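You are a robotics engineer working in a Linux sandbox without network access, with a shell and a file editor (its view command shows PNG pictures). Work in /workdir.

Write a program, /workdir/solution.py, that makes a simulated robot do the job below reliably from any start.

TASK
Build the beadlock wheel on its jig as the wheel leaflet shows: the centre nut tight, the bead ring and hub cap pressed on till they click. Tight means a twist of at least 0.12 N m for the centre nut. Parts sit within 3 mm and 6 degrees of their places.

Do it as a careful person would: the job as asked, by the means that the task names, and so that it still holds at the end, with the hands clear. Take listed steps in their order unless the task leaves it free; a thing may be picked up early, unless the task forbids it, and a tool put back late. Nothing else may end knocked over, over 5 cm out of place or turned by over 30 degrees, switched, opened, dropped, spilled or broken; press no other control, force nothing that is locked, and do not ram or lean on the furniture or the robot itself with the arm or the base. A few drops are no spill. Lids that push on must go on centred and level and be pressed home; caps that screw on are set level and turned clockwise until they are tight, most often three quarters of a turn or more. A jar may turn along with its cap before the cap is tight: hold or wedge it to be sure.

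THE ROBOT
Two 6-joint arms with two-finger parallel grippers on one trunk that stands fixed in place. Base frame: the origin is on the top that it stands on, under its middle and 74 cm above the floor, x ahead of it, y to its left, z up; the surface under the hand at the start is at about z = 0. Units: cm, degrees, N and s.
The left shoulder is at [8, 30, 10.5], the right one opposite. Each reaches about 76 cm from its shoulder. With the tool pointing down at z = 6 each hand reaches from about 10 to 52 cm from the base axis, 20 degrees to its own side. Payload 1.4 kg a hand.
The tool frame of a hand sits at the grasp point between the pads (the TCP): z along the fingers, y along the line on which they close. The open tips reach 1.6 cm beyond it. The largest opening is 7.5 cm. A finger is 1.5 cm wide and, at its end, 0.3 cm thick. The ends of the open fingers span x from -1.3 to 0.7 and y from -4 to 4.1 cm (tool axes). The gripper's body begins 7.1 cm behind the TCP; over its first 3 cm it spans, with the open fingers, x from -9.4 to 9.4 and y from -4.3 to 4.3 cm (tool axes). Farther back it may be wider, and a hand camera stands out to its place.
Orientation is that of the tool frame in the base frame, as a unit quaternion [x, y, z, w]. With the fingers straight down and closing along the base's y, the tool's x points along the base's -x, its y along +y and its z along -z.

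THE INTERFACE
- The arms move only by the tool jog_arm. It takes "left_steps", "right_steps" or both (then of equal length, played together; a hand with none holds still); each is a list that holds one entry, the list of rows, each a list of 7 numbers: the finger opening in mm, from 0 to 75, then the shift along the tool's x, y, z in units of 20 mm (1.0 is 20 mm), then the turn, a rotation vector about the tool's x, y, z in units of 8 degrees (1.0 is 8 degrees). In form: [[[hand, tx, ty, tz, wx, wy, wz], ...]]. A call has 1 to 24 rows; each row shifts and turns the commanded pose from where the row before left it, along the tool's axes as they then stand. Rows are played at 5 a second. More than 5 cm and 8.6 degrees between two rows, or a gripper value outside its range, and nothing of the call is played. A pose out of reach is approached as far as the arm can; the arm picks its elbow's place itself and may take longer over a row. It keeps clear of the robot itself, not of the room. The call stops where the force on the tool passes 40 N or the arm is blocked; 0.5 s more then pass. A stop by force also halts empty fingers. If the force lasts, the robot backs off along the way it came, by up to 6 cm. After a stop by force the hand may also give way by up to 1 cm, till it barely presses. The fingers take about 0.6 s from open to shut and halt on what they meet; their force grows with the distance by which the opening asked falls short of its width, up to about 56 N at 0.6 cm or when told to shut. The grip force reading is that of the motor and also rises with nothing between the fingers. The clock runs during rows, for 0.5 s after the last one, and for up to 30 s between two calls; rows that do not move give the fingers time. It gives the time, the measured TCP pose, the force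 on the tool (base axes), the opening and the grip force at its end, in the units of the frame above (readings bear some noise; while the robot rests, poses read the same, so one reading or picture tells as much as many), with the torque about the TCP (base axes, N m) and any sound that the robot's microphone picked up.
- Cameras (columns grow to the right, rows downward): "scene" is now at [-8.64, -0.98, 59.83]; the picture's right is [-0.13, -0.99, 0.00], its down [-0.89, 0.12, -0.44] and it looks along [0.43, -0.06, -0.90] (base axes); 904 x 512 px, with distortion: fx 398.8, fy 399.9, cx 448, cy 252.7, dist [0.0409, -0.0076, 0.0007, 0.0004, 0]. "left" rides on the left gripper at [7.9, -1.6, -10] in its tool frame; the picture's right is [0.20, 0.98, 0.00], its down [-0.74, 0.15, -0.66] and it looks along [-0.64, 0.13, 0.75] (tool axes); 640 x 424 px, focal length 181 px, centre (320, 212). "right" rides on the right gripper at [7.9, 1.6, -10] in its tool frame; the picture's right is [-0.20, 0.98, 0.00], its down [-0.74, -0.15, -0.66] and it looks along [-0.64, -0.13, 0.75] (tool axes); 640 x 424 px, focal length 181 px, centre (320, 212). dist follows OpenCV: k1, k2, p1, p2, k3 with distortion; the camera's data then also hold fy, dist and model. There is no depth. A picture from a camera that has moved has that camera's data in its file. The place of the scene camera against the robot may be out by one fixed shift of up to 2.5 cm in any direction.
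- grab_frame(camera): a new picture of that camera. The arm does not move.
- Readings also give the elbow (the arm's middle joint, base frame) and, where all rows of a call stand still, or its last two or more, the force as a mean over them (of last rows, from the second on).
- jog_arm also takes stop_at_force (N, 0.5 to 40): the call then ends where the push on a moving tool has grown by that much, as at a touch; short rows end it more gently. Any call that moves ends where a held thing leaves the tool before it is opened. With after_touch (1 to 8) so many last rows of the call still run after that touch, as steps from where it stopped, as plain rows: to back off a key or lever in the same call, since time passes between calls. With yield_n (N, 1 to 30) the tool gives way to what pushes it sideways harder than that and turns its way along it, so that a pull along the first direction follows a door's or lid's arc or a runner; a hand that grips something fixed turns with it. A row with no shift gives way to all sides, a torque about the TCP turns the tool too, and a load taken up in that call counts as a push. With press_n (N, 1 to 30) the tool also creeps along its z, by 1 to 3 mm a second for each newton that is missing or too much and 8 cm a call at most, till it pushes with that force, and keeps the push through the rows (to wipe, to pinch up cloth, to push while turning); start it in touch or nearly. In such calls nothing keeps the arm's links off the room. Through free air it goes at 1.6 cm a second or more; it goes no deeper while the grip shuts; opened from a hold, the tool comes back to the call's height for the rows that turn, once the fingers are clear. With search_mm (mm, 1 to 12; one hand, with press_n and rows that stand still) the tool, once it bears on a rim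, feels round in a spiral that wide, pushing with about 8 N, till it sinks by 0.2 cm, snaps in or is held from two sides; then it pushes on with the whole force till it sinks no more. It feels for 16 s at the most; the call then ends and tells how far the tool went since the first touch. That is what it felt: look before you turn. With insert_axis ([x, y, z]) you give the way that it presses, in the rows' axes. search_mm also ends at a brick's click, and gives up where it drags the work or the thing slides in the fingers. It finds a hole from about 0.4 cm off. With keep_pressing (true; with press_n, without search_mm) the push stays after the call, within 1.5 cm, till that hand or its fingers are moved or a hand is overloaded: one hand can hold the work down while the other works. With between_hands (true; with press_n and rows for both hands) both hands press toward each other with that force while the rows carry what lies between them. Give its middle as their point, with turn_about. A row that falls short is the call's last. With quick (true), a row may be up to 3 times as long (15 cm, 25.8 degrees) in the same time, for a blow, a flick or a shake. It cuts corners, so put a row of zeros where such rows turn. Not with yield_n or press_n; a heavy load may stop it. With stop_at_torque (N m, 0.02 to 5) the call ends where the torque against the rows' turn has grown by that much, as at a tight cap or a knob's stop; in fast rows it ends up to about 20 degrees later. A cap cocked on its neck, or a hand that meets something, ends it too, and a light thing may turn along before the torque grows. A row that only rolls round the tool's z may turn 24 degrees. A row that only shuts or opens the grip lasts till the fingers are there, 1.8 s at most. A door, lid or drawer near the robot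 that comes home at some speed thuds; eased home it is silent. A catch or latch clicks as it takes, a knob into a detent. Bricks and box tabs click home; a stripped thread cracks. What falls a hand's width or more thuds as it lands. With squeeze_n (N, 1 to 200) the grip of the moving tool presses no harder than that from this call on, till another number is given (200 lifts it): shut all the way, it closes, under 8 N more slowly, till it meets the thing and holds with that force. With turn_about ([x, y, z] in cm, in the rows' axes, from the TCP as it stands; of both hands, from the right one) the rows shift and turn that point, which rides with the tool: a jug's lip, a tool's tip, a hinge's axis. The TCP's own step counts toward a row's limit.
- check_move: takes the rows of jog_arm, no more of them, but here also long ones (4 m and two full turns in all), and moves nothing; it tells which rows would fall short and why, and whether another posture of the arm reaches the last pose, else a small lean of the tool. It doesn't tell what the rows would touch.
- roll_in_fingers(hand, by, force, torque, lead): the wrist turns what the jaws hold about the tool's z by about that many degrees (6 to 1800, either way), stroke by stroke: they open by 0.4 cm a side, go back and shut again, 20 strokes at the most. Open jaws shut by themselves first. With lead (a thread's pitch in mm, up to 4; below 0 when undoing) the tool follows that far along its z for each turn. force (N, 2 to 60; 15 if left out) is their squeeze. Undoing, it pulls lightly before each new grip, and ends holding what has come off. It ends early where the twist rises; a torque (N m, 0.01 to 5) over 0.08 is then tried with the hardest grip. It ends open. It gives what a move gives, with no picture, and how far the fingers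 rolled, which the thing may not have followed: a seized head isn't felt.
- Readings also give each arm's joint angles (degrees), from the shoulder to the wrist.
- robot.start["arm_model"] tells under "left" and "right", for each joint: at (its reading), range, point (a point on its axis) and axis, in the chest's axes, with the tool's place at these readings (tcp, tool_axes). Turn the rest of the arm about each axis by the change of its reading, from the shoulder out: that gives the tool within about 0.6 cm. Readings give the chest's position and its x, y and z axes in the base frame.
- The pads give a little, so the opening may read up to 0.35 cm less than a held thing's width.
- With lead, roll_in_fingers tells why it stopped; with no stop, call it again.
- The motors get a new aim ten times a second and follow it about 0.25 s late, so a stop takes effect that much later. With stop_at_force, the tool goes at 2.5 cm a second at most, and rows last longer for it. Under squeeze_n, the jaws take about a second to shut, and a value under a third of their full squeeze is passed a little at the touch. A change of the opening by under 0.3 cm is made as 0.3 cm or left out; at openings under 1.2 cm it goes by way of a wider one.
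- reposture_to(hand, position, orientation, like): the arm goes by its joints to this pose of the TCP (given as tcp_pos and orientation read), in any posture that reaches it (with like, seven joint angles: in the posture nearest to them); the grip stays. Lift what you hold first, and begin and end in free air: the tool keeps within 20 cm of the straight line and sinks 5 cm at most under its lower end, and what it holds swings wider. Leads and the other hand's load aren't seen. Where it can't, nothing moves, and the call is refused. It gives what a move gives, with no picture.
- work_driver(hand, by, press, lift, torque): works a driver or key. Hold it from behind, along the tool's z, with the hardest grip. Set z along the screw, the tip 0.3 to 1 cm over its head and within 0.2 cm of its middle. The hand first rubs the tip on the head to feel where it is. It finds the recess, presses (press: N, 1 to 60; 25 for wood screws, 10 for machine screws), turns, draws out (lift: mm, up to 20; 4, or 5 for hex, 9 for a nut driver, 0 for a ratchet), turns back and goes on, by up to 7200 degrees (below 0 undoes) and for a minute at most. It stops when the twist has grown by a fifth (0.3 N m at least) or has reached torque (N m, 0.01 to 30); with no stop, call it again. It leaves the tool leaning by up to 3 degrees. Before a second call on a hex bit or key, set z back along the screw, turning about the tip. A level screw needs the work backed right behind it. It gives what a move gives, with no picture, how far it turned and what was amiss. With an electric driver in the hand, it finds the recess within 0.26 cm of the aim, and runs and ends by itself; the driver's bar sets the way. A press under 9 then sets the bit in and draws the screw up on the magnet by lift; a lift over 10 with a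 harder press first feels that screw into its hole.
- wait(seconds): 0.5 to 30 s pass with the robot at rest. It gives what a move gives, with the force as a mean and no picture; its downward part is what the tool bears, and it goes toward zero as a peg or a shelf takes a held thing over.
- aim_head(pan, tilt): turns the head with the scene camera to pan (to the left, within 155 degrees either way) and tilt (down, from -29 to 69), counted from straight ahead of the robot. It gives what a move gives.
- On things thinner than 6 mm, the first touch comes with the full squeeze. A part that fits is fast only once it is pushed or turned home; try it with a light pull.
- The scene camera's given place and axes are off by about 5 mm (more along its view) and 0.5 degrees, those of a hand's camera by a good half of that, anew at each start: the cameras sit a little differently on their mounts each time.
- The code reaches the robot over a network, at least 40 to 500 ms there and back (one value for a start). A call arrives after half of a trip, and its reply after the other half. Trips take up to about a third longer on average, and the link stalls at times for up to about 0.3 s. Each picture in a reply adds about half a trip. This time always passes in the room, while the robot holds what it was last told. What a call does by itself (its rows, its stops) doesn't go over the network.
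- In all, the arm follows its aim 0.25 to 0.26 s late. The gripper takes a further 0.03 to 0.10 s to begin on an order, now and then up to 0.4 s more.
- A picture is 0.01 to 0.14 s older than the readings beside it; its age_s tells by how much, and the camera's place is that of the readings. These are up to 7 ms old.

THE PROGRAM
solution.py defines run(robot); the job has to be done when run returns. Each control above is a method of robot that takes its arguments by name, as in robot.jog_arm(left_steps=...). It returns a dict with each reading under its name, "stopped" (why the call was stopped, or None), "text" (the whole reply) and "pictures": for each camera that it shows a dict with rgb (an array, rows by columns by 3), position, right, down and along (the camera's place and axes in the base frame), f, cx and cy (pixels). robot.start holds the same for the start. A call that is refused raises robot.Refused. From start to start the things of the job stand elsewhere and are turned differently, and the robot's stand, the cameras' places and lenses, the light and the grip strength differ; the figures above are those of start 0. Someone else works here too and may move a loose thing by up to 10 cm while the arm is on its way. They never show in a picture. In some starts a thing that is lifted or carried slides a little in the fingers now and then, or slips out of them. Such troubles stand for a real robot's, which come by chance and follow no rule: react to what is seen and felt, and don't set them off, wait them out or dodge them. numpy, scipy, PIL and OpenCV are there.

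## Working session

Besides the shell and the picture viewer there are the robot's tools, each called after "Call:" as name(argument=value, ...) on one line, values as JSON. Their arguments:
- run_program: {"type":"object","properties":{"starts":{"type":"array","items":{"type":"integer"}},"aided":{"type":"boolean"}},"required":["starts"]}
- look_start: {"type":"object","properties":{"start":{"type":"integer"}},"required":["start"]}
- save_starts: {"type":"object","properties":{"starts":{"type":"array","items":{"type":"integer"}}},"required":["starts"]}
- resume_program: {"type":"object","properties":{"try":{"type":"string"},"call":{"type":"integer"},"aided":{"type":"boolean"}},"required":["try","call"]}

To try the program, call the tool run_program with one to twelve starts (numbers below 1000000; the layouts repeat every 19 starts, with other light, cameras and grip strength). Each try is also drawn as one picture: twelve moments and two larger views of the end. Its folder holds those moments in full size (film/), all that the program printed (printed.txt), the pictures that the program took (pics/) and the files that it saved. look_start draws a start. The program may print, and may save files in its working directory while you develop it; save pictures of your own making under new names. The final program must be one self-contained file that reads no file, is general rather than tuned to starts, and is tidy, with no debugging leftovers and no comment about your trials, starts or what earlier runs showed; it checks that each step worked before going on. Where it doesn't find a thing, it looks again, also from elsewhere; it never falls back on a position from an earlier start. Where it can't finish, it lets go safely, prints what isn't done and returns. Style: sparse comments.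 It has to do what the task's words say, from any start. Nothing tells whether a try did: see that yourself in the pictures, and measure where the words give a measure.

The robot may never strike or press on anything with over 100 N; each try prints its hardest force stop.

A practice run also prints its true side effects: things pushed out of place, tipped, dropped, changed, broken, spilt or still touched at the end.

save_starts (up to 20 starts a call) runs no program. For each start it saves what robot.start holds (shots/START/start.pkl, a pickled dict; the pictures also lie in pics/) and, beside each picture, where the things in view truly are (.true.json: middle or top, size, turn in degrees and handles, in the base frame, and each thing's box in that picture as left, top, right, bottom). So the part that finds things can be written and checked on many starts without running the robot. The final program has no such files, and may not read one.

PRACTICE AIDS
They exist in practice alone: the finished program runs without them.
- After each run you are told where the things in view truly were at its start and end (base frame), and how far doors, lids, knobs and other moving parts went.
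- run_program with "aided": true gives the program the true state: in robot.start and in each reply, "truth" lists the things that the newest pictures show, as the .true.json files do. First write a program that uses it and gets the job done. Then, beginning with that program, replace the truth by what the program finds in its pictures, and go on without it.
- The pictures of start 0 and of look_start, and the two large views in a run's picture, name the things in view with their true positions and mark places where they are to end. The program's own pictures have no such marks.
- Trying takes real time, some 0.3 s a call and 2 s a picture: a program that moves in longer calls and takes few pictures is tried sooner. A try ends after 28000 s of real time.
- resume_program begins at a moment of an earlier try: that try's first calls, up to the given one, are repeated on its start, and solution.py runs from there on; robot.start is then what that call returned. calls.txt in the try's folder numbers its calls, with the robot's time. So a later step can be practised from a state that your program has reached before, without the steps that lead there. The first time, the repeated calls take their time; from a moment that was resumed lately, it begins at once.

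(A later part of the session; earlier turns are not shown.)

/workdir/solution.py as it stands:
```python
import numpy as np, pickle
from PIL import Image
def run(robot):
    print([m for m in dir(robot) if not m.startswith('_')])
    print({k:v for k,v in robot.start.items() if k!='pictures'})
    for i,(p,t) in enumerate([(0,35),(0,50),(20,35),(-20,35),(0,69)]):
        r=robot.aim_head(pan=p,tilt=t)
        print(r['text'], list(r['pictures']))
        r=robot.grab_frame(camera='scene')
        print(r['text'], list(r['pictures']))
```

View /workdir/v/a.png

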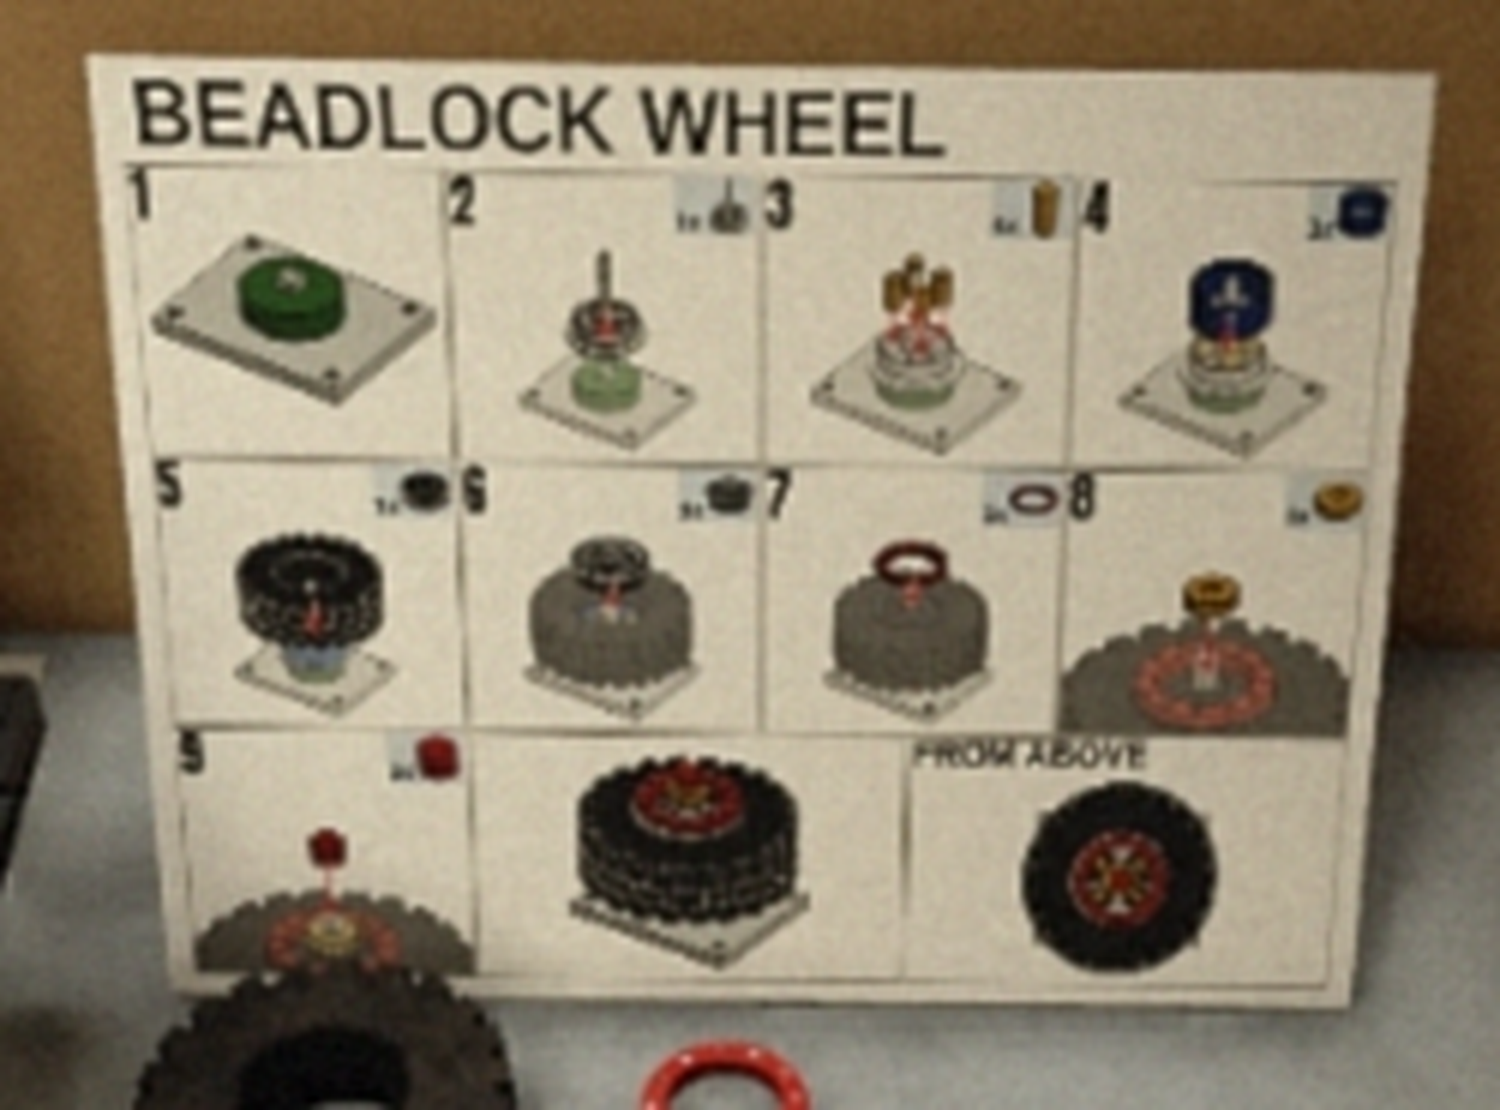

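View /workdir/v/b.png

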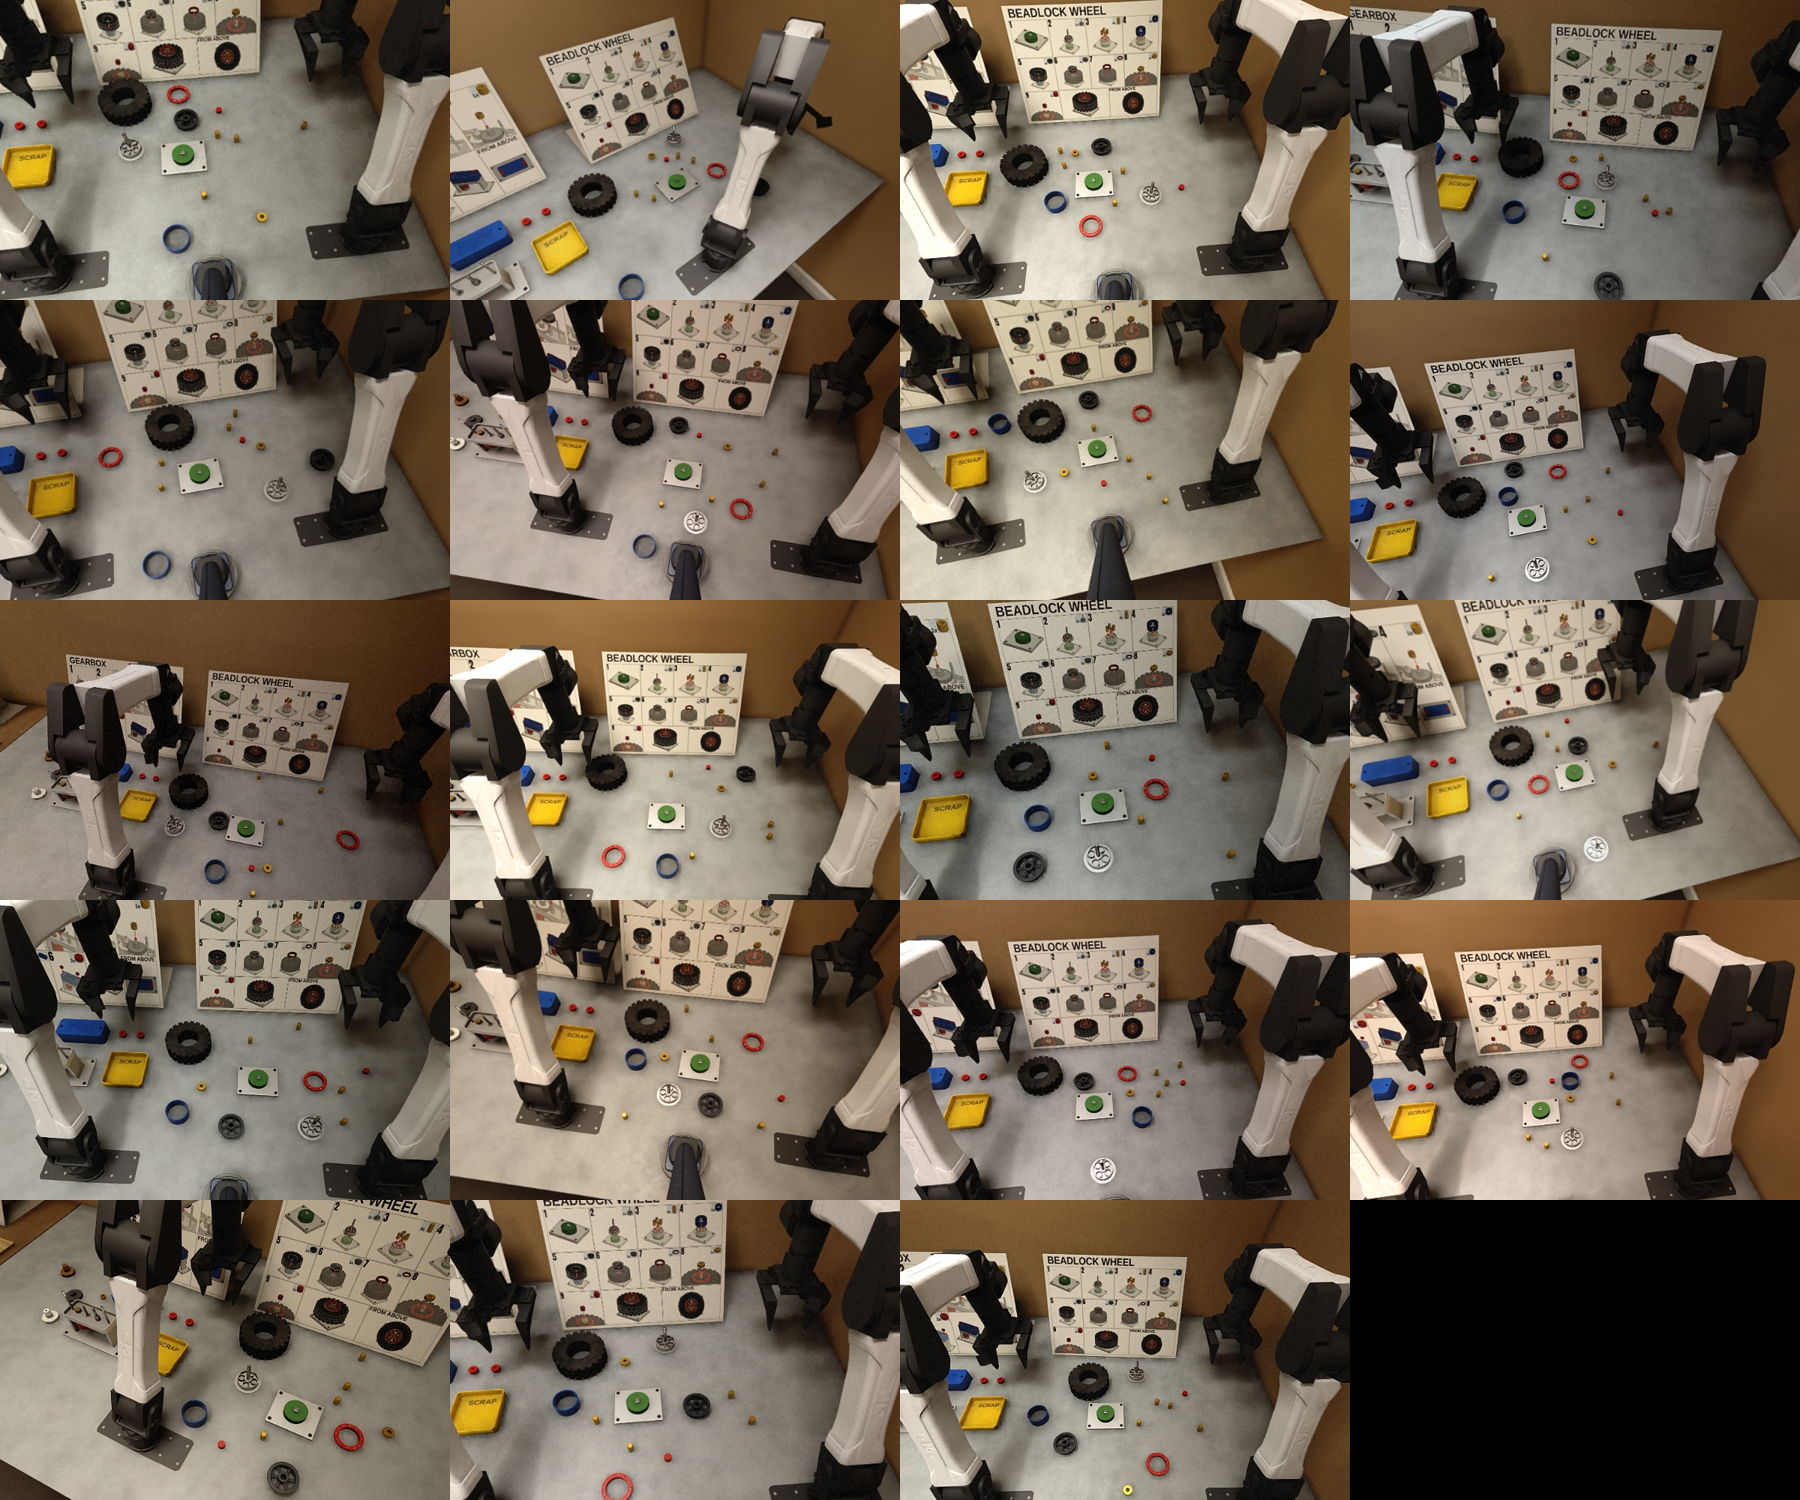

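```bash
cd /workdir; python3 - <<'E'
import pickle
for i in (0,1):
    s=pickle.load(open(f'shots/{i}/start.pkl','rb'))
    print(s.keys()); print(s['arm_model']['right']); print(s['right_orientation'])
    for k,v in s['pictures'].items(): print(k,{a:b for a,b in v.items() if a!='rgb'})
for i in range(19):
    s=pickle.load(open(f'shots/{i}/start.pkl','rb'))
    print(i,[(v['f'],v['cx'],v['cy'],v.get('dist')) for k,v in s['pictures'].items()])
E
cat runs/002_start0/calls.txt; python3 -c "import cv2,scipy,numpy;print(cv2.__version__,scipy.__version__,numpy.__version__)"; pip list 2>/dev/null | head -40; free -g
```

```text
dict_keys(['stopped', 'text', 't', 'left_tcp_pos', 'left_orientation', 'left_wrist_force', 'left_ft_torque', 'left_finger_gap', 'left_grip_force', 'left_joint angles', 'left_elbow', 'right_tcp_pos', 'right_orientation', 'right_wrist_force', 'right_ft_torque', 'right_finger_gap', 'right_grip_force', 'right_joint angles', 'right_elbow', 'chest position', 'chest axes', 'head pan, tilt', 'pictures', 'arm_model'])
{'at': [0.36, 26.6, 0.0, 73.82, 81.45, 89.79, 0.65], 'range': [[-148.0, 173.0], [-88.0, 118.0], [0.0, 0.0], [2.0, 175.0], [-88.0, 88.0], [2.0, 178.0], [-118.0, 118.0]], 'point': [[6.0, -30.0, -4.09], [8.0, -29.98, 0.0], [8.0, -29.98, 0.0], [19.82, -29.91, 23.61], [45.0, -29.75, 25.08], [48.71, -29.73, 17.56], [44.64, -29.74, 14.16]], 'axis': [[0.0, 0.0, 1.0], [-0.0063, 1.0, 0.0], [0.0, 0.0, 0.0], [-0.0063, 1.0, 0.0], [-0.0063, 1.0, 0.0], [-0.9995, -0.0063, 0.0326], [-0.0326, 0.0035, -0.9995]], 'slides': [False, False, False, False, False, False, False], 'tcp': [39.82, -29.67, 1.21], 'tool_axes': [[-0.9995, 0.005, 0.0327], [0.0051, 1.0, 0.0033], [-0.0326, 0.0035, -0.9995]]}
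[0.003, 1.0, 0.002, -0.017]
scene {'position': array([-8.64, -0.98, 59.83]), 'right': array([-0.1329, -0.9911,  0.    ]), 'down': array([-0.8915,  0.1195, -0.4369]), 'along': array([ 0.433 , -0.0581, -0.8995]), 'f': 398.8, 'cx': 448.0, 'cy': 252.7, 'fy': 399.9, 'dist': array([ 0.0409, -0.0076,  0.0007,  0.0004,  0.    ]), 'model': 'radial', 'age_s': 0.019}
right {'position': array([ 32.27, -28.  ,  22.  ]), 'right': array([ 0.2054,  0.9787, -0.0033]), 'down': array([ 0.7594, -0.1572,  0.6313]), 'along': array([ 0.6173, -0.1322, -0.7754]), 'f': 180.8, 'cx': 320.0, 'cy': 212.0, 'age_s': 0.022}
left {'position': array([32.15, 28.08, 20.99]), 'right': array([-2.057e-01,  9.786e-01, -4.000e-04]), 'down': array([0.7527, 0.1584, 0.639 ]), 'along': array([ 0.6255,  0.1311, -0.7692]), 'f': 180.8, 'cx': 320.0, 'cy': 212.0, 'age_s': 0.021}
dict_keys(['stopped', 'text', 't', 'left_tcp_pos', 'left_orientation', 'left_wrist_force', 'left_ft_torque', 'left_finger_gap', 'left_grip_force', 'left_joint angles', 'left_elbow', 'right_tcp_pos', 'right_orientation', 'right_wrist_force', 'right_ft_torque', 'right_finger_gap', 'right_grip_force', 'right_joint angles', 'right_elbow', 'chest position', 'chest axes', 'head pan, tilt', 'pictures', 'arm_model'])
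{'at': [-62.2, 21.28, 0.0, 80.99, 77.11, 90.52, -61.92], 'range': [[-148.0, 173.0], [-88.0, 118.0], [0.0, 0.0], [2.0, 175.0], [-88.0, 88.0], [2.0, 178.0], [-118.0, 118.0]], 'point': [[6.0, -30.0, -4.09], [6.93, -31.77, 0.0], [6.93, -31.77, 0.0], [11.4, -40.24, 24.6], [23.16, -62.55, 25.26], [25.04, -66.11, 17.9], [23.19, -62.67, 14.33]], 'axis': [[0.0, 0.0, 1.0], [0.8846, 0.4664, 0.0], [0.0, 0.0, 0.0], [0.8846, 0.4664, 0.0], [0.8846, 0.4664, 0.0], [-0.4664, 0.8845, -0.0106], [-0.003, -0.0136, -0.9999]], 'slides': [False, False, False, False, False, False, False], 'tcp': [18.75, -62.82, 1.24], 'tool_axes': [[-1.0, 0.005, 0.0029], [0.005, 0.9999, -0.0136], [-0.003, -0.0136, -0.9999]]}
[0.003, 1.0, -0.007, -0.002]
scene {'position': array([-8.6 , -5.63, 61.63]), 'right': array([-0.6056, -0.7957,  0.    ]), 'down': array([-0.625 ,  0.4757, -0.619 ]), 'along': array([ 0.4925, -0.3749, -0.7854]), 'f': 361.7, 'cx': 448.0, 'cy': 252.7, 'fy': 362.7, 'dist': array([ 0.0409, -0.0076,  0.0007,  0.0004,  0.    ]), 'model': 'radial', 'age_s': 0.121}
right {'position': array([ 10.9 , -61.08,  21.77]), 'right': array([ 0.2087,  0.9779, -0.0134]), 'down': array([ 0.7388, -0.1486,  0.6574]), 'along': array([ 0.6408, -0.1471, -0.7534]), 'f': 180.8, 'cx': 320.0, 'cy': 212.0, 'age_s': 0.1}
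left {'position': array([32.02, 28.07, 21.14]), 'right': array([-2.021e-01,  9.793e-01,  3.000e-04]), 'down': array([0.7544, 0.1554, 0.6378]), 'along': array([ 0.6246,  0.1291, -0.7702]), 'f': 180.8, 'cx': 320.0, 'cy': 212.0, 'age_s': 0.118}
0 [(398.8, 448.0, 252.7, array([ 0.0409, -0.0076,  0.0007,  0.0004,  0.    ])), (180.8, 320.0, 212.0, None), (180.8, 320.0, 212.0, None)]
1 [(361.7, 448.0, 252.7, array([ 0.0409, -0.0076,  0.0007,  0.0004,  0.    ])), (180.8, 320.0, 212.0, None), (180.8, 320.0, 212.0, None)]
2 [(332.9, 448.0, 252.7, array([ 0.0409, -0.0076,  0.0007,  0.0004,  0.    ])), (180.8, 320.0, 212.0, None), (180.8, 320.0, 212.0, None)]
3 [(366.2, 448.0, 252.7, array([ 0.0409, -0.0076,  0.0007,  0.0004,  0.    ])), (180.8, 320.0, 212.0, None), (180.8, 320.0, 212.0, None)]
4 [(362.9, 448.0, 252.7, array([ 0.0409, -0.0076,  0.0007,  0.0004,  0.    ])), (180.8, 320.0, 212.0, None), (180.8, 320.0, 212.0, None)]
5 [(316.2, 448.0, 252.7, array([ 0.0409, -0.0076,  0.0007,  0.0004,  0.    ])), (180.8, 320.0, 212.0, None), (180.8, 320.0, 212.0, None)]
6 [(316.1, 448.0, 252.7, array([ 0.0409, -0.0076,  0.0007,  0.0004,  0.    ])), (180.8, 320.0, 212.0, None), (180.8, 320.0, 212.0, None)]
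7 [(324.2, 448.0, 252.7, array([ 0.0409, -0.0076,  0.0007,  0.0004,  0.    ])), (180.8, 320.0, 212.0, None), (180.8, 320.0, 212.0, None)]
8 [(319.9, 448.0, 252.7, array([ 0.0409, -0.0076,  0.0007,  0.0004,  0.    ])), (180.8, 320.0, 212.0, None), (180.8, 320.0, 212.0, None)]
9 [(328.5, 448.0, 252.7, array([ 0.0409, -0.0076,  0.0007,  0.0004,  0.    ])), (180.8, 320.0, 212.0, None), (180.8, 320.0, 212.0, None)]
10 [(416.8, 448.0, 252.7, array([ 0.0409, -0.0076,  0.0007,  0.0004,  0.    ])), (180.8, 320.0, 212.0, None), (180.8, 320.0, 212.0, None)]
11 [(319.7, 448.0, 252.7, array([ 0.0409, -0.0076,  0.0007,  0.0004,  0.    ])), (180.8, 320.0, 212.0, None), (180.8, 320.0, 212.0, None)]
12 [(355.6, 448.0, 252.7, array([ 0.0409, -0.0076,  0.0007,  0.0004,  0.    ])), (180.8, 320.0, 212.0, None), (180.8, 320.0, 212.0, None)]
13 [(336.9, 448.0, 252.7, array([ 0.0409, -0.0076,  0.0007,  0.0004,  0.    ])), (180.8, 320.0, 212.0, None), (180.8, 320.0, 212.0, None)]
14 [(327.6, 448.0, 252.7, array([ 0.0409, -0.0076,  0.0007,  0.0004,  0.    ])), (180.8, 320.0, 212.0, None), (180.8, 320.0, 212.0, None)]
15 [(328.4, 448.0, 252.7, array([ 0.0409, -0.0076,  0.0007,  0.0004,  0.    ])), (180.8, 320.0, 212.0, None), (180.8, 320.0, 212.0, None)]
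16 [(411.9, 448.0, 252.7, array([ 0.0409, -0.0076,  0.0007,  0.0004,  0.    ])), (180.8, 320.0, 212.0, None), (180.8, 320.0, 212.0, None)]
17 [(420.7, 448.0, 252.7, array([ 0.0409, -0.0076,  0.0007,  0.0004,  0.    ])), (180.8, 320.0, 212.0, None), (180.8, 320.0, 212.0, None)]
18 [(323.5, 448.0, 252.7, array([ 0.0409, -0.0076,  0.0007,  0.0004,  0.    ])), (180.8, 320.0, 212.0, None), (180.8, 320.0, 212.0, None)]
1 1.5 s aim_head
2 1.8 s grab_frame
3 3.4 s aim_head
4 3.8 s grab_frame
5 5.4 s aim_head
6 5.7 s grab_frame
7 7.6 s aim_head
8 7.9 s grab_frame
9 9.7 s aim_head
10 10.0 s grab_frame
4.12.0 1.16.1 2.3.5
               total        used        free      shared  buff/cache   available
Mem:               3           0           3           0           0           3
Swap:              0           0           0
```

```bash
cd /workdir; mkdir -p dev; cat > dev/base0.py <<'E'
import numpy as np, pickle, cv2
from scipy.spatial.transform import Rotation as Rot
np.set_printoptions(precision=2, suppress=True, linewidth=200)
DOWN = np.diag([-1., 1., -1.])
def rot(axis, deg):
    a=np.array(axis,float); return Rot.from_rotvec(a/np.linalg.norm(a)*np.radians(deg)).as_matrix()
def down(yaw=0, pitch=0):
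    return rot([0,0,1],yaw)@rot([0,1,0],-pitch)@DOWN
class Arm:
    def __init__(s, robot, side):
        s.robot, s.side = robot, side
        s.read(robot.start); s.cp, s.cR = s.p.copy(), s.R.copy(); s.open = 75
    def read(s, r):
        s.r=r
        s.p=np.array(r[s.side+'_tcp_pos']); s.R=Rot.from_quat(r[s.side+'_orientation']).as_matrix()
        s.F=np.array(r[s.side+'_wrist_force']); s.gap=r[s.side+'_finger_gap']; s.q=np.array(r[s.side+'_joint angles'])
    def rows(s, p0,R0,p,R,step=3.0,n=None):
        rv=Rot.from_matrix(R0.T@R).as_rotvec()
        n=n or max(1,int(np.ceil(max(np.linalg.norm(p-p0)/step, np.degrees(np.linalg.norm(rv))/8))))
        out=[]; Rk=R0
        for k in range(n):
            out.append([s.open,*(Rk.T@(p-p0)/n/2),*(np.degrees(rv)/n/8)])
            Rk=Rk@Rot.from_rotvec(rv/n).as_matrix()
        return out
    def jog(s, rows, **kw):
        r=s.robot.jog_arm(**{s.side+'_steps':[[list(map(float,x)) for x in rows]]},**kw); s.read(r); return r
    def go(s,p,R=None,frm='cmd',step=3.0,**kw):
        p=np.array(p,float); R=s.cR if R is None else R
        rows=s.rows(*((s.cp,s.cR) if frm=='cmd' else (s.p,s.R)),p,R,step)
        for i in range(0,len(rows),24): r=s.jog(rows[i:i+24],**kw)
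        s.cp,s.cR=p,R
        print(s.side,'t',r['t'],'go',p,'err',s.p-p,np.degrees(Rot.from_matrix(s.R@R.T).as_rotvec()),'F',s.F,'q',s.q,r['stopped'],list(r['pictures']))
        return r
E
cat dev/base0.py > solution.py; cat >> solution.py <<'E'
def run(robot):
    R=Arm(robot,'right'); L=Arm(robot,'left')
    g=lambda a: robot.grab_frame(camera=a.side)
    r=R.go([38,-20,16],down(0)); print(r['text']); print(r.keys())
    R.go([38,-20,16],down(0))
    R.go([38,-20,16],down(0))
    for y in (-8,3,14):
        for x,z in ((55,17),(51,9)):
            R.go([x,y,z],down(5,35)); g(R)
    R.go([40,0,14],down(20))
    R.go([39.4+3,2.5,5],down(20)); g(R)
    R.go([39.4+3,2.5,10],down(20))
    R.go([31,4,8],down(20)); g(R)
    R.go([36,5,4.5],down(20)); g(R)
    R.go([36,5,12],down(20))
    R.go([36,19,10],down(40)); g(R)
    R.go([38,21,7],down(40)); g(R)
    R.go([38,21,12],down(40))
    R.go([45.9,16.9,8],down(40,10)); g(R)
    R.go([30,0,12],down(40))
    R.go([12,10,6],down(60)); g(R)
    R.go([12,10,10],down(60))
    R.go([15,-6,10],down(60))
    R.go([15,-6,3.5],down(60)); g(R)
E
```

```text
(no output)
```

Call:
run_program(starts=[0], aided=true)

```text
start 0: the program ran to its end; ended at 43 s after 38 calls; force stops 1, the hardest at 40 N; side effects: none; picture: runs/003_start0/film.png
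truly, at the start (base frame, cm): rear rim half middle [32.8, 15.9, 3.3], turned -74.0 degrees; brass weight middle [32.5, -8.9, 1.1], turned 11.0 degrees; brass weight middle [34.1, -4.5, 1.1], turned -111.0 degrees; brass weight middle [18.6, 0.1, 1.1], turned -89.0 degrees; brass weight middle [34.2, -25.6, 1.1], turned -179.0 degrees; inner ring middle [9.7, 6.4, 1.3], turned -72.0 degrees; crawler tyre middle [45.9, 16.9, 2.0], turned -179.0 degrees; front rim half middle [39.4, 2.5, 1.0], turned -169.0 degrees; bead ring middle [48.2, 4.0, 0.5], turned 155.0 degrees; centre nut middle [12.5, -11.5, 0.5], turned -163.0 degrees; hub cap middle [41.9, -5.8, 0.6], turned -73.0 degrees; thumb nut middle [42.2, 36.9, 0.6], turned -90.0 degrees; thumb nut middle [42.2, 41.9, 0.6], turned -90.0 degrees; scrap tray middle [30.2, 37.9, 1.1], turned -90.0 degrees; gearbox cover middle [41.7, 52.4, 1.7], turned -90.0 degrees; gearbox leaflet middle [63.1, 53.4, 13.3], turned -90.0 degrees
truly, at the end (base frame, cm): rear rim half middle [32.8, 15.9, 3.3], turned -74.0 degrees; brass weight middle [33.3, -5.8, 0.6], turned -26.0 degrees; brass weight middle [18.6, 0.1, 1.1], turned -89.0 degrees; brass weight middle [34.2, -25.6, 1.1], turned -179.0 degrees; inner ring middle [9.7, 6.4, 1.3], turned -72.0 degrees; crawler tyre middle [45.9, 16.9, 2.0], turned -179.0 degrees; front rim half middle [33.6, -7.9, 1.6], turned 167.0 degrees; bead ring middle [48.0, 2.9, 0.5], turned 176.0 degrees; centre nut middle [12.5, -11.5, 0.5], turned -163.0 degrees; hub cap middle [41.9, -5.8, 0.6], turned -73.0 degrees; thumb nut middle [42.2, 36.9, 0.6], turned -90.0 degrees; thumb nut middle [42.2, 41.9, 0.6], turned -90.0 degrees; scrap tray middle [30.2, 37.9, 1.1], turned -90.0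 degrees; gearbox cover middle [41.7, 52.4, 1.7], turned -90.0 degrees; gearbox leaflet middle [63.1, 53.4, 13.3], turned -90.0 degrees; wheel leaflet middle [63.1, 2.9, 13.3], turned -90.0 degrees
 109.3  30.1] None []
right t 15.5 go [51. 14.  9.] err [-3.38 -9.56 -6.91] [-0.43  0.14  0.16] F [1.9 2.1 2.3] q [ 43.6  45.9   0.   67.2  38.5 111.   33. ] None []
right t 18.1 go [40.  0. 14.] err [-3.43 -9.33 -7.21] [-0.39 -0.42 -0.19] F [0.1 0.8 0.4] q [32.8 32.   0.  76.4 71.4 90.5 13. ] None []
right t 19.7 go [42.4  2.5  5. ] err [ -4.31 -10.56  -3.26] [-0.11 -0.72 -0.08] F [1.2 0.6 1.9] q [33.1 38.2  0.  78.1 63.2 90.5 13.2] stopped in row 4 (right hand): the force on the tool passed its limit at 40 N (the readings are from after the stop); the commanded pose is now the measured one []
right t 21.4 go [42.4  2.5 10. ] err [ -4.24 -10.47  -3.85] [-0.41 -0.31  0.04] F [-0.9 -0.5 -0.2] q [33.1 37.6  0.  69.  73.5 90.5 13.2] None []
right t 22.9 go [31.  4.  8.] err [ -4.3  -10.6   -3.69] [-0.19 -0.27  0.04] F [ 0.4  1.6 -1.2] q [ 45.3  19.7   0.  100.2  60.1  90.4  25.3] None []
right t 24.8 go [36.   5.   4.5] err [ -5.27 -10.8   -2.85] [-0.25  0.77  0.62] F [-2.9 -1.7  2.1] q [41.7 29.6  0.  92.3 58.9 89.7 21. ] None []
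right t 26.6 go [36.  5. 12.] err [ -4.5  -10.22  -3.89] [0.05 0.36 0.15] F [-0.9 -1.1 -1. ] q [41.4 28.4  0.  79.1 72.7 89.7 21.3] None []
right t 28.4 go [36. 19. 10.] err [ -3.62 -11.26  -3.75] [ 2.98 -2.82 -3.02] F [-2.7 -2.5 -0.2] q [53.7 55.9  0.  35.9 84.1 90.6 16.7] None []
right t 30.1 go [38. 21.  7.] err [ -4.44 -11.94  -2.23] [ 4.57 -3.83 -2.73] F [-0.9 -1.1 -1.3] q [53.5 60.2  0.  31.1 82.9 90.5 16.2] None []
right t 31.5 go [38. 21. 12.] err [ -4.65 -12.21  -6.9 ] [ 4.27 -3.69 -2.77] F [ 1.2  0.1 -0.6] q [53.5 59.4  0.  31.8 83.3 90.6 16.2] None []
right t 33.1 go [45.9 16.9  8. ] err [ -6.07 -13.54  -5.07] [ 1.47 -1.97 -2.7 ] F [0.7 2.7 4. ] q [44.5 47.3  0.  58.8 61.5 91.6  7. ] None []
right t 36.0 go [30.  0. 12.] err [ -6.49 -13.22  -6.88] [ 0.7  -1.58 -2.91] F [1.6 1.  0.4] q [ 43.1   4.1   0.  117.2  57.2  90.6   6. ] None []
right t 38.2 go [12. 10.  6.] err [  1.37 -16.22  -3.66] [-0.54 -8.93 -6.7 ] F [10.1 -4.  14. ] q [ 75.    7.2   0.  120.4  51.1  98.9  21.6] None []
right t 39.8 go [12. 10. 10.] err [ -1.63 -15.42  -5.91] [ 0.24 -2.25 -6.77] F [ 0.2 -0.1  0.7] q [ 77.2   6.5   0.  117.   56.   92.1  24. ] None []
right t 41.8 go [15. -6. 10.] err [ -3.96 -11.26  -5.18] [ 3.3  -1.81 -9.28] F [0.8 6.  4. ] q [ 64.7 -22.8   0.  139.8  59.3  90.6  13.9] None []
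right t 42.8 go [15.  -6.   3.5] err [ -3.97 -11.25   1.31] [ 3.3  -1.81 -9.28] F [1.3 5.2 4.6] q [ 64.7 -22.8   0.  139.8  59.2  90.5  13.9] None []
```

```bash
cd /workdir; head -42 runs/003_start0/printed.txt
```

```text
right t 1.5 go [ 38. -20.  16.] err [ 0.18 -0.07 -0.59] [ 0.46 -0.57  0.11] F [1.8 0.  0.1] q [15.1 24.4  0.  68.1 86.9 89.8 15. ] None []
t: 1.5
left_tcp_pos: [39.76, 29.62, 10.93]
left_orientation: [0.0, 1.0, -0.002, -0.01]
left_wrist_force: [-0.8, -0.6, 0.5]
left_ft_torque: [0.01, 0.05, -0.01]
left_finger_gap: 7.49
left_grip_force: 0.0
left_joint angles: [0.4, 25.7, 0.0, 76.8, 78.7, 89.7, 0.4]
left_elbow: [19.49, 29.9, 34.3]
right_tcp_pos: [38.18, -20.07, 15.41]
right_orientation: [-0.001, 1.0, 0.004, 0.005]
right_wrist_force: [1.8, 0.0, 0.1]
right_ft_torque: [0.01, -0.03, 0.04]
right_finger_gap: 7.49
right_grip_force: 0.1
right_joint angles: [15.1, 24.4, 0.0, 68.1, 86.9, 89.8, 15.0]
right_elbow: [18.5, -26.6, 34.49]
right joints allow a turn about the tool's z of: [100.0, 0.0]
chest position: [-0.0, -0.01, 10.5]
chest axes: [[1.0, 0.0, 0.0], [0.0, 1.0, 0.0], [0.0, 0.0, 1.0]]
head pan, tilt: [-7.6, 64.1]
dict_keys(['stopped', 'text', 't', 'left_tcp_pos', 'left_orientation', 'left_wrist_force', 'left_ft_torque', 'left_finger_gap', 'left_grip_force', 'left_joint angles', 'left_elbow', 'right_tcp_pos', 'right_orientation', 'right_wrist_force', 'right_ft_torque', 'right_finger_gap', 'right_grip_force', 'right_joint angles', 'right_elbow', "right joints allow a turn about the tool's z of", 'chest position', 'chest axes', 'head pan, tilt', 'truth', 'pictures'])
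right t 2.5 go [ 38. -20.  16.] err [ 0.2  -0.07 -0.61] [ 0.46 -0.57  0.11] F [ 0.5 -0.7  0. ] q [15.1 24.4  0.  68.  86.9 89.8 15. ] None []
right t 3.5 go [ 38. -20.  16.] err [ 0.2  -0.07 -0.61] [ 0.46 -0.57  0.11] F [ 0.9 -0.3  0.1] q [15.1 24.4  0.  68.  86.9 89.8 15. ] None []
right t 5.7 go [55. -8. 17.] err [-0.05 -0.11  0.16] [ 0.15 -0.05 -0.15] F [0.6 0.3 0.4] q [ 26.3  46.5   0.   31.8  68.4 101.9  17.9] None []
right t 7.6 go [51. -8.  9.] err [ 0.17 -0.02  0.06] [ 0.25 -0.41  0.36] F [1.3 0.4 0.6] q [ 28.6  30.5   0.   77.5  38.8 103.1  19.5] None []
right t 9.9 go [55.  3. 17.] err [-1.22 -3.75 -2.02] [ 1.06 -1.5   0.24] F [-0.7 -0.2 -0.3] q [ 34.4  56.1   0.   19.6  71.  106.1  24.5] None []
right t 11.7 go [51.  3.  9.] err [-1.65 -4.05 -3.28] [-0.64  0.97  0.34] F [ 1.3 -0.7 -0.1] q [ 37.2  38.9   0.   70.9  40.6 107.6  27. ] None []
right t 13.6 go [55. 14. 17.] err [-3.4  -9.31 -6.06] [ 0.78 -0.89  0.28] F [-1.8 -0.9 -0.5] q [ 40.7  60.3   0.   20.7  68.  109.3  30.1] None []
right t 15.5 go [51. 14.  9.] err [-3.38 -9.56 -6.91] [-0.43  0.14  0.16] F [1.9 2.1 2.3] q [ 43.6  45.9   0.   67.2  38.5 111.   33. ] None []
right t 18.1 go [40.  0. 14.] err [-3.43 -9.33 -7.21] [-0.39 -0.42 -0.19] F [0.1 0.8 0.4] q [32.8 32.   0.  76.4 71.4 90.5 13. ] None []
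right t 19.7 go [42.4  2.5  5. ] err [ -4.31 -10.56  -3.26] [-0.11 -0.72 -0.08] F [1.2 0.6 1.9] q [33.1 38.2  0.  78.1 63.2 90.5 13.2] stopped in row 4 (right hand): the force on the tool passed its limit at 40 N (the readings are from after the stop); the commanded pose is now the measured one []
right t 21.4 go [42.4  2.5 10. ] err [ -4.24 -10.47  -3.85] [-0.41 -0.31  0.04] F [-0.9 -0.5 -0.2] q [33.1 37.6  0.  69.  73.5 90.5 13.2] None []
right t 22.9 go [31.  4.  8.] err [ -4.3  -10.6   -3.69] [-0.19 -0.27  0.04] F [ 0.4  1.6 -1.2] q [ 45.3  19.7   0.  100.2  60.1  90.4  25.3] None []
right t 24.8 go [36.   5.   4.5] err [ -5.27 -10.8   -2.85] [-0.25  0.77  0.62] F [-2.9 -1.7  2.1] q [41.7 29.6  0.  92.3 58.9 89.7 21. ] None []
right t 26.6 go [36.  5. 12.] err [ -4.5  -10.22  -3.89] [0.05 0.36 0.15] F [-0.9 -1.1 -1. ] q [41.4 28.4  0.  79.1 72.7 89.7 21.3] None []
right t 28.4 go [36. 19. 10.] err [ -3.62 -11.26  -3.75] [ 2.98 -2.82 -3.02] F [-2.7 -2.5 -0.2] q [53.7 55.9  0.  35.9 84.1 90.6 16.7] None []
right t 30.1 go [38. 21.  7.] err [ -4.44 -11.94  -2.23] [ 4.57 -3.83 -2.73] F [-0.9 -1.1 -1.3] q [53.5 60.2  0.  31.1 82.9 90.5 16.2] None []
right t 31.5 go [38. 21. 12.] err [ -4.65 -12.21  -6.9 ] [ 4.27 -3.69 -2.77] F [ 1.2  0.1 -0.6] q [53.5 59.4  0.  31.8 83.3 90.6 16.2] None []
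right t 33.1 go [45.9 16.9  8. ] err [ -6.07 -13.54  -5.07] [ 1.47 -1.97 -2.7 ] F [0.7 2.7 4. ] q [44.5 47.3  0.  58.8 61.5 91.6  7. ] None []
right t 36.0 go [30.  0. 12.] err [ -6.49 -13.22  -6.88] [ 0.7  -1.58 -2.91] F [1.6 1.  0.4] q [ 43.1   4.1   0.  117.2  57.2  90.6   6. ] None []
```

```bash
cd /workdir; cat > dev/kin.py <<'E'
import numpy as np
from scipy.spatial.transform import Rotation as Rot
UP = np.array([0., 0., 1.])
def unit(v):
    v = np.asarray(v, float); return v / np.linalg.norm(v, axis=-1, keepdims=True)
def rot(axis, deg):
    return Rot.from_rotvec(unit(axis) * np.radians(deg)).as_matrix()
def turn_between(a, b, axis):
    a, b = a - axis * (a @ axis), b - axis * (b @ axis)
    return np.degrees(np.arctan2(np.cross(a, b) @ axis, a @ b))
class Kinematics:
    def __init__(self, model, chest):
        used = [0, 1, 3, 4, 5, 6]
        self.at = np.array(model['at'])[used]
        self.limits = np.array(model['range'])[used]
        self.points = np.array(model['point'])[used] + chest
        self.axes = unit(np.array(model['axis'])[used])
        self.tcp = np.array(model['tcp']) + chest
        self.tool = Rot.from_matrix(np.array(model['tool_axes']).T).as_matrix()
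        P, A = self.points, self.axes
        k = np.linalg.lstsq(np.c_[A[4], -A[5]], P[5] - P[4], rcond=None)[0]
        self.wrist = P[5] + k[1] * A[5]
        self.wrist_in_tool = self.tool.T @ (self.wrist - self.tcp)
        self.out = np.cross(A[1], UP)
    def chain(self, q):
        R, t = np.eye(3), np.zeros(3); pts, axes = [], []
        for point, axis, d in zip(self.points, self.axes, q - self.at):
            pts.append(R @ point + t); axes.append(R @ axis)
            S = rot(axis, d)
            R, t = R @ S, R @ (point - S @ point) + t
        return R @ self.tcp + t, R @ self.tool, np.array(pts), np.array(axes)
    def solve(self, p, R):
        P, A, n = self.points, self.axes, self.axes[1]
        w = p + R @ self.wrist_in_tool
        d1 = turn_between(self.out, w - P[0], A[0])
        back = rot(A[0], -d1)
        w, R = back @ (w - P[0]) + P[0], back @ R
        last = R @ self.tool.T @ A[5]
        a5 = unit(np.cross(n, last)) * np.sign(np.cross(n, A[5]) @ A[4])
        pitch = turn_between(A[4], a5, n)
        S = rot(n, pitch)
        d5 = turn_between(S @ A[5], last, a5)
        d6 = turn_between(rot(a5, d5) @ S @ self.tool[:, 0], R[:, 0], last)
        span = w - S @ (self.wrist - P[3]) - P[1]
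        upper, fore = P[2] - P[1], P[3] - P[2]
        a, b, c = map(np.linalg.norm, (upper, fore, span))
        cos = (c * c - a * a - b * b) / (2 * a * b)
        if abs(cos) > 1: return None
        d3 = np.degrees(np.arccos(cos)) - turn_between(upper, fore, n)
        d2 = turn_between(upper + rot(n, d3) @ fore, span, n)
        q = self.at + [d1, d2, d3, pitch - d2 - d3, d5, d6]
        return (q + 180) % 360 - 180
    def margin(self, p, R):
        q = self.solve(p, R)
        return -99 if q is None else min((q - self.limits[:, 0]).min(), (self.limits[:, 1] - q).min())
E
python3 - <<'E'
import sys; sys.path.insert(0,'/workdir/dev')
from kin import *; from base0 import down
import pickle
for i in (0,1):
  s=pickle.load(open(f'/workdir/shots/{i}/start.pkl','rb'))
  for side in ('left','right'):
    k=Kinematics(s['arm_model'][side],np.array([0,0,10.5]))
    print(k.wrist_in_tool)
    q=np.array([30,40,70,60,100,50.]); p,R,_,_=k.chain(q); print(k.solve(p,R))
for q,pp in (([ 26.3 , 46.5  , 31.8 , 68.4 ,101.9 , 17.9],[54.95,-8.11,17.16]),([53.7, 55.9 , 35.9, 84.1 ,90.6 ,16.7],[32.38,7.74,6.25])):
    print(k.chain(np.array(q))[0],pp)
for z in (2,6,10,12,14):
  for yaw in (-110,-90,-60,-30,0,30,60,90,110):
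    ok=[r for r in np.arange(5,60,.5) if k.margin(np.array([6+r,-30,z]),down(yaw))>3]
    print(z,yaw,(min(ok),max(ok)) if ok else None,end=' | ')
  print()
E
```

```text
[ -4.41   0.01 -16.63]
[ 29.99  40.    70.    60.   100.    49.99]
[ -4.39  -0.   -16.63]
[ 30.  40.  70.  60. 100.  50.]
[ -4.41   0.   -16.63]
[ 30.  40.  70.  60. 100.  50.]
[ -4.4   -0.01 -16.63]
[ 30.  40.  70.  60. 100.  50.]
[54.96 -8.14 17.2 ] [54.95, -8.11, 17.16]
[32.38  7.77  6.25] [32.38, 7.74, 6.25]
2 -110 (np.float64(5.0), np.float64(51.5)) | 2 -90 (np.float64(5.0), np.float64(50.0)) | 2 -60 (np.float64(5.0), np.float64(48.0)) | 2 -30 (np.float64(5.0), np.float64(46.5)) | 2 0 (np.float64(5.0), np.float64(46.0)) | 2 30 (np.float64(5.0), np.float64(46.5)) | 2 60 (np.float64(5.0), np.float64(48.0)) | 2 90 (np.float64(5.0), np.float64(50.0)) | 2 110 (np.float64(5.0), np.float64(51.5)) | 
6 -110 (np.float64(5.5), np.float64(49.5)) | 6 -90 (np.float64(5.0), np.float64(47.5)) | 6 -60 (np.float64(5.0), np.float64(45.5)) | 6 -30 (np.float64(5.0), np.float64(44.0)) | 6 0 (np.float64(5.0), np.float64(43.5)) | 6 30 (np.float64(5.0), np.float64(44.0)) | 6 60 (np.float64(5.0), np.float64(45.5)) | 6 90 (np.float64(5.0), np.float64(47.5)) | 6 110 (np.float64(5.5), np.float64(49.0)) | 
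10 -110 (np.float64(10.0), np.float64(45.5)) | 10 -90 (np.float64(8.5), np.float64(44.0)) | 10 -60 (np.float64(6.5), np.float64(42.0)) | 10 -30 (np.float64(5.5), np.float64(40.5)) | 10 0 (np.float64(5.0), np.float64(40.0)) | 10 30 (np.float64(5.5), np.float64(40.5)) | 10 60 (np.float64(6.5), np.float64(42.0)) | 10 90 (np.float64(8.5), np.float64(44.0)) | 10 110 (np.float64(10.0), np.float64(45.5)) | 
12 -110 (np.float64(13.0), np.float64(43.0)) | 12 -90 (np.float64(11.5), np.float64(41.5)) | 12 -60 (np.float64(9.5), np.float64(39.5)) | 12 -30 (np.float64(8.0), np.float64(38.0)) | 12 0 (np.float64(7.5), np.float64(37.5)) | 12 30 (np.float64(8.0), np.float64(38.0)) | 12 60 (np.float64(9.5), np.float64(39.5)) | 12 90 (np.float64(11.5), np.float64(41.5)) | 12 110 (np.float64(13.0), np.float64(43.0)) | 
14 -110 (np.float64(16.5), np.float64(39.5)) | 14 -90 (np.float64(15.0), np.float64(38.0)) | 14 -60 (np.float64(13.0), np.float64(36.0)) | 14 -30 (np.float64(11.5), np.float64(34.5)) | 14 0 (np.float64(11.0), np.float64(34.0)) | 14 30 (np.float64(11.5), np.float64(34.5)) | 14 60 (np.float64(13.0), np.float64(36.0)) | 14 90 (np.float64(15.0), np.float64(38.0)) | 14 110 (np.float64(16.5), np.float64(39.5)) | 
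```

```bash
cd /workdir; cat > dev/explore_common.py <<'E'
CAMP={'left':np.array([7.9,-1.6,-10]),'right':np.array([7.9,1.6,-10])}
def mk(robot,side):
    a=Arm(robot,side); a.k=Kinematics(robot.start['arm_model'][side],np.array([0,0,10.5])); return a
def path_ok(a,p,R):
    rv=Rot.from_matrix(a.cR.T@R).as_rotvec()
    return all(a.k.margin(a.cp+(p-a.cp)*t,a.cR@Rot.from_rotvec(rv*t).as_matrix())>1 for t in np.linspace(0,1,12))
def sgo(a,p,R=None,**kw):
    p=np.array(p,float); R=a.cR if R is None else R
    assert path_ok(a,p,R),(p,a.k.solve(p,R))
    r=a.go(p,R,**kw)
    if r['stopped']: a.cp,a.cR=a.p.copy(),a.R.copy()
    return r
def azim(a,p):
    d=np.array(p)[:2]-a.k.points[0][:2]; return np.degrees(np.arctan2(d[1],d[0]))
def cam_at(a,c,pitch,yaw=None):
    R=down(azim(a,c) if yaw is None else yaw,pitch); return sgo(a,np.array(c)-R@CAMP[a.side],R)
E
cat dev/base0.py dev/kin.py dev/explore_common.py > solution.py; cat >> solution.py <<'E'
def run(robot):
    R=mk(robot,'right'); L=mk(robot,'left')
    g=lambda a: robot.grab_frame(camera=a.side)
    T={t['name']:t for t in robot.start['truth']}
    T['jig']=dict(centre=[30,3,1],foot_top_z=[0,3])
    if R.p[1]<-50:
        sgo(R,[35,-45,16],down(-20,20))
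        for y,z,x in ((-48,28,51),(-38,28,51),(-28,28,51),(-28,19,46),(-38,19,46),(-48,19,46)):
            cam_at(R,[x,y,z],40,0); g(R)
        return
    for a,names in ((R,['hub cap','rear rim half','brass weight','jig','front rim half']),(L,['crawler tyre','centre nut','inner ring','bead ring'])):
        home=a.cp.copy(),a.cR.copy()
        sgo(a,a.cp+[4,0,6],down(0,50))
        for n in names:
            c=np.array(T[n]['centre'],float); top=T[n]['foot_top_z'][1]
            try:
                cam_at(a,[c[0]-1,c[1],17],50)
                cam_at(a,[c[0]-1,c[1],max(top+5.5,9)],50); print(n); g(a)
                if n in('jig','rear rim half','front rim half'):
                    d=unit(c[:2]-a.k.points[0][:2])
                    cam_at(a,[*(c[:2]-d*6),9],65); g(a)
                cam_at(a,[c[0]-1,c[1],17],50)
            except AssertionError as e: print(n,e)
        sgo(a,home[0]+[4,0,6],down(0,50))
E
```

```text
(no output)
```

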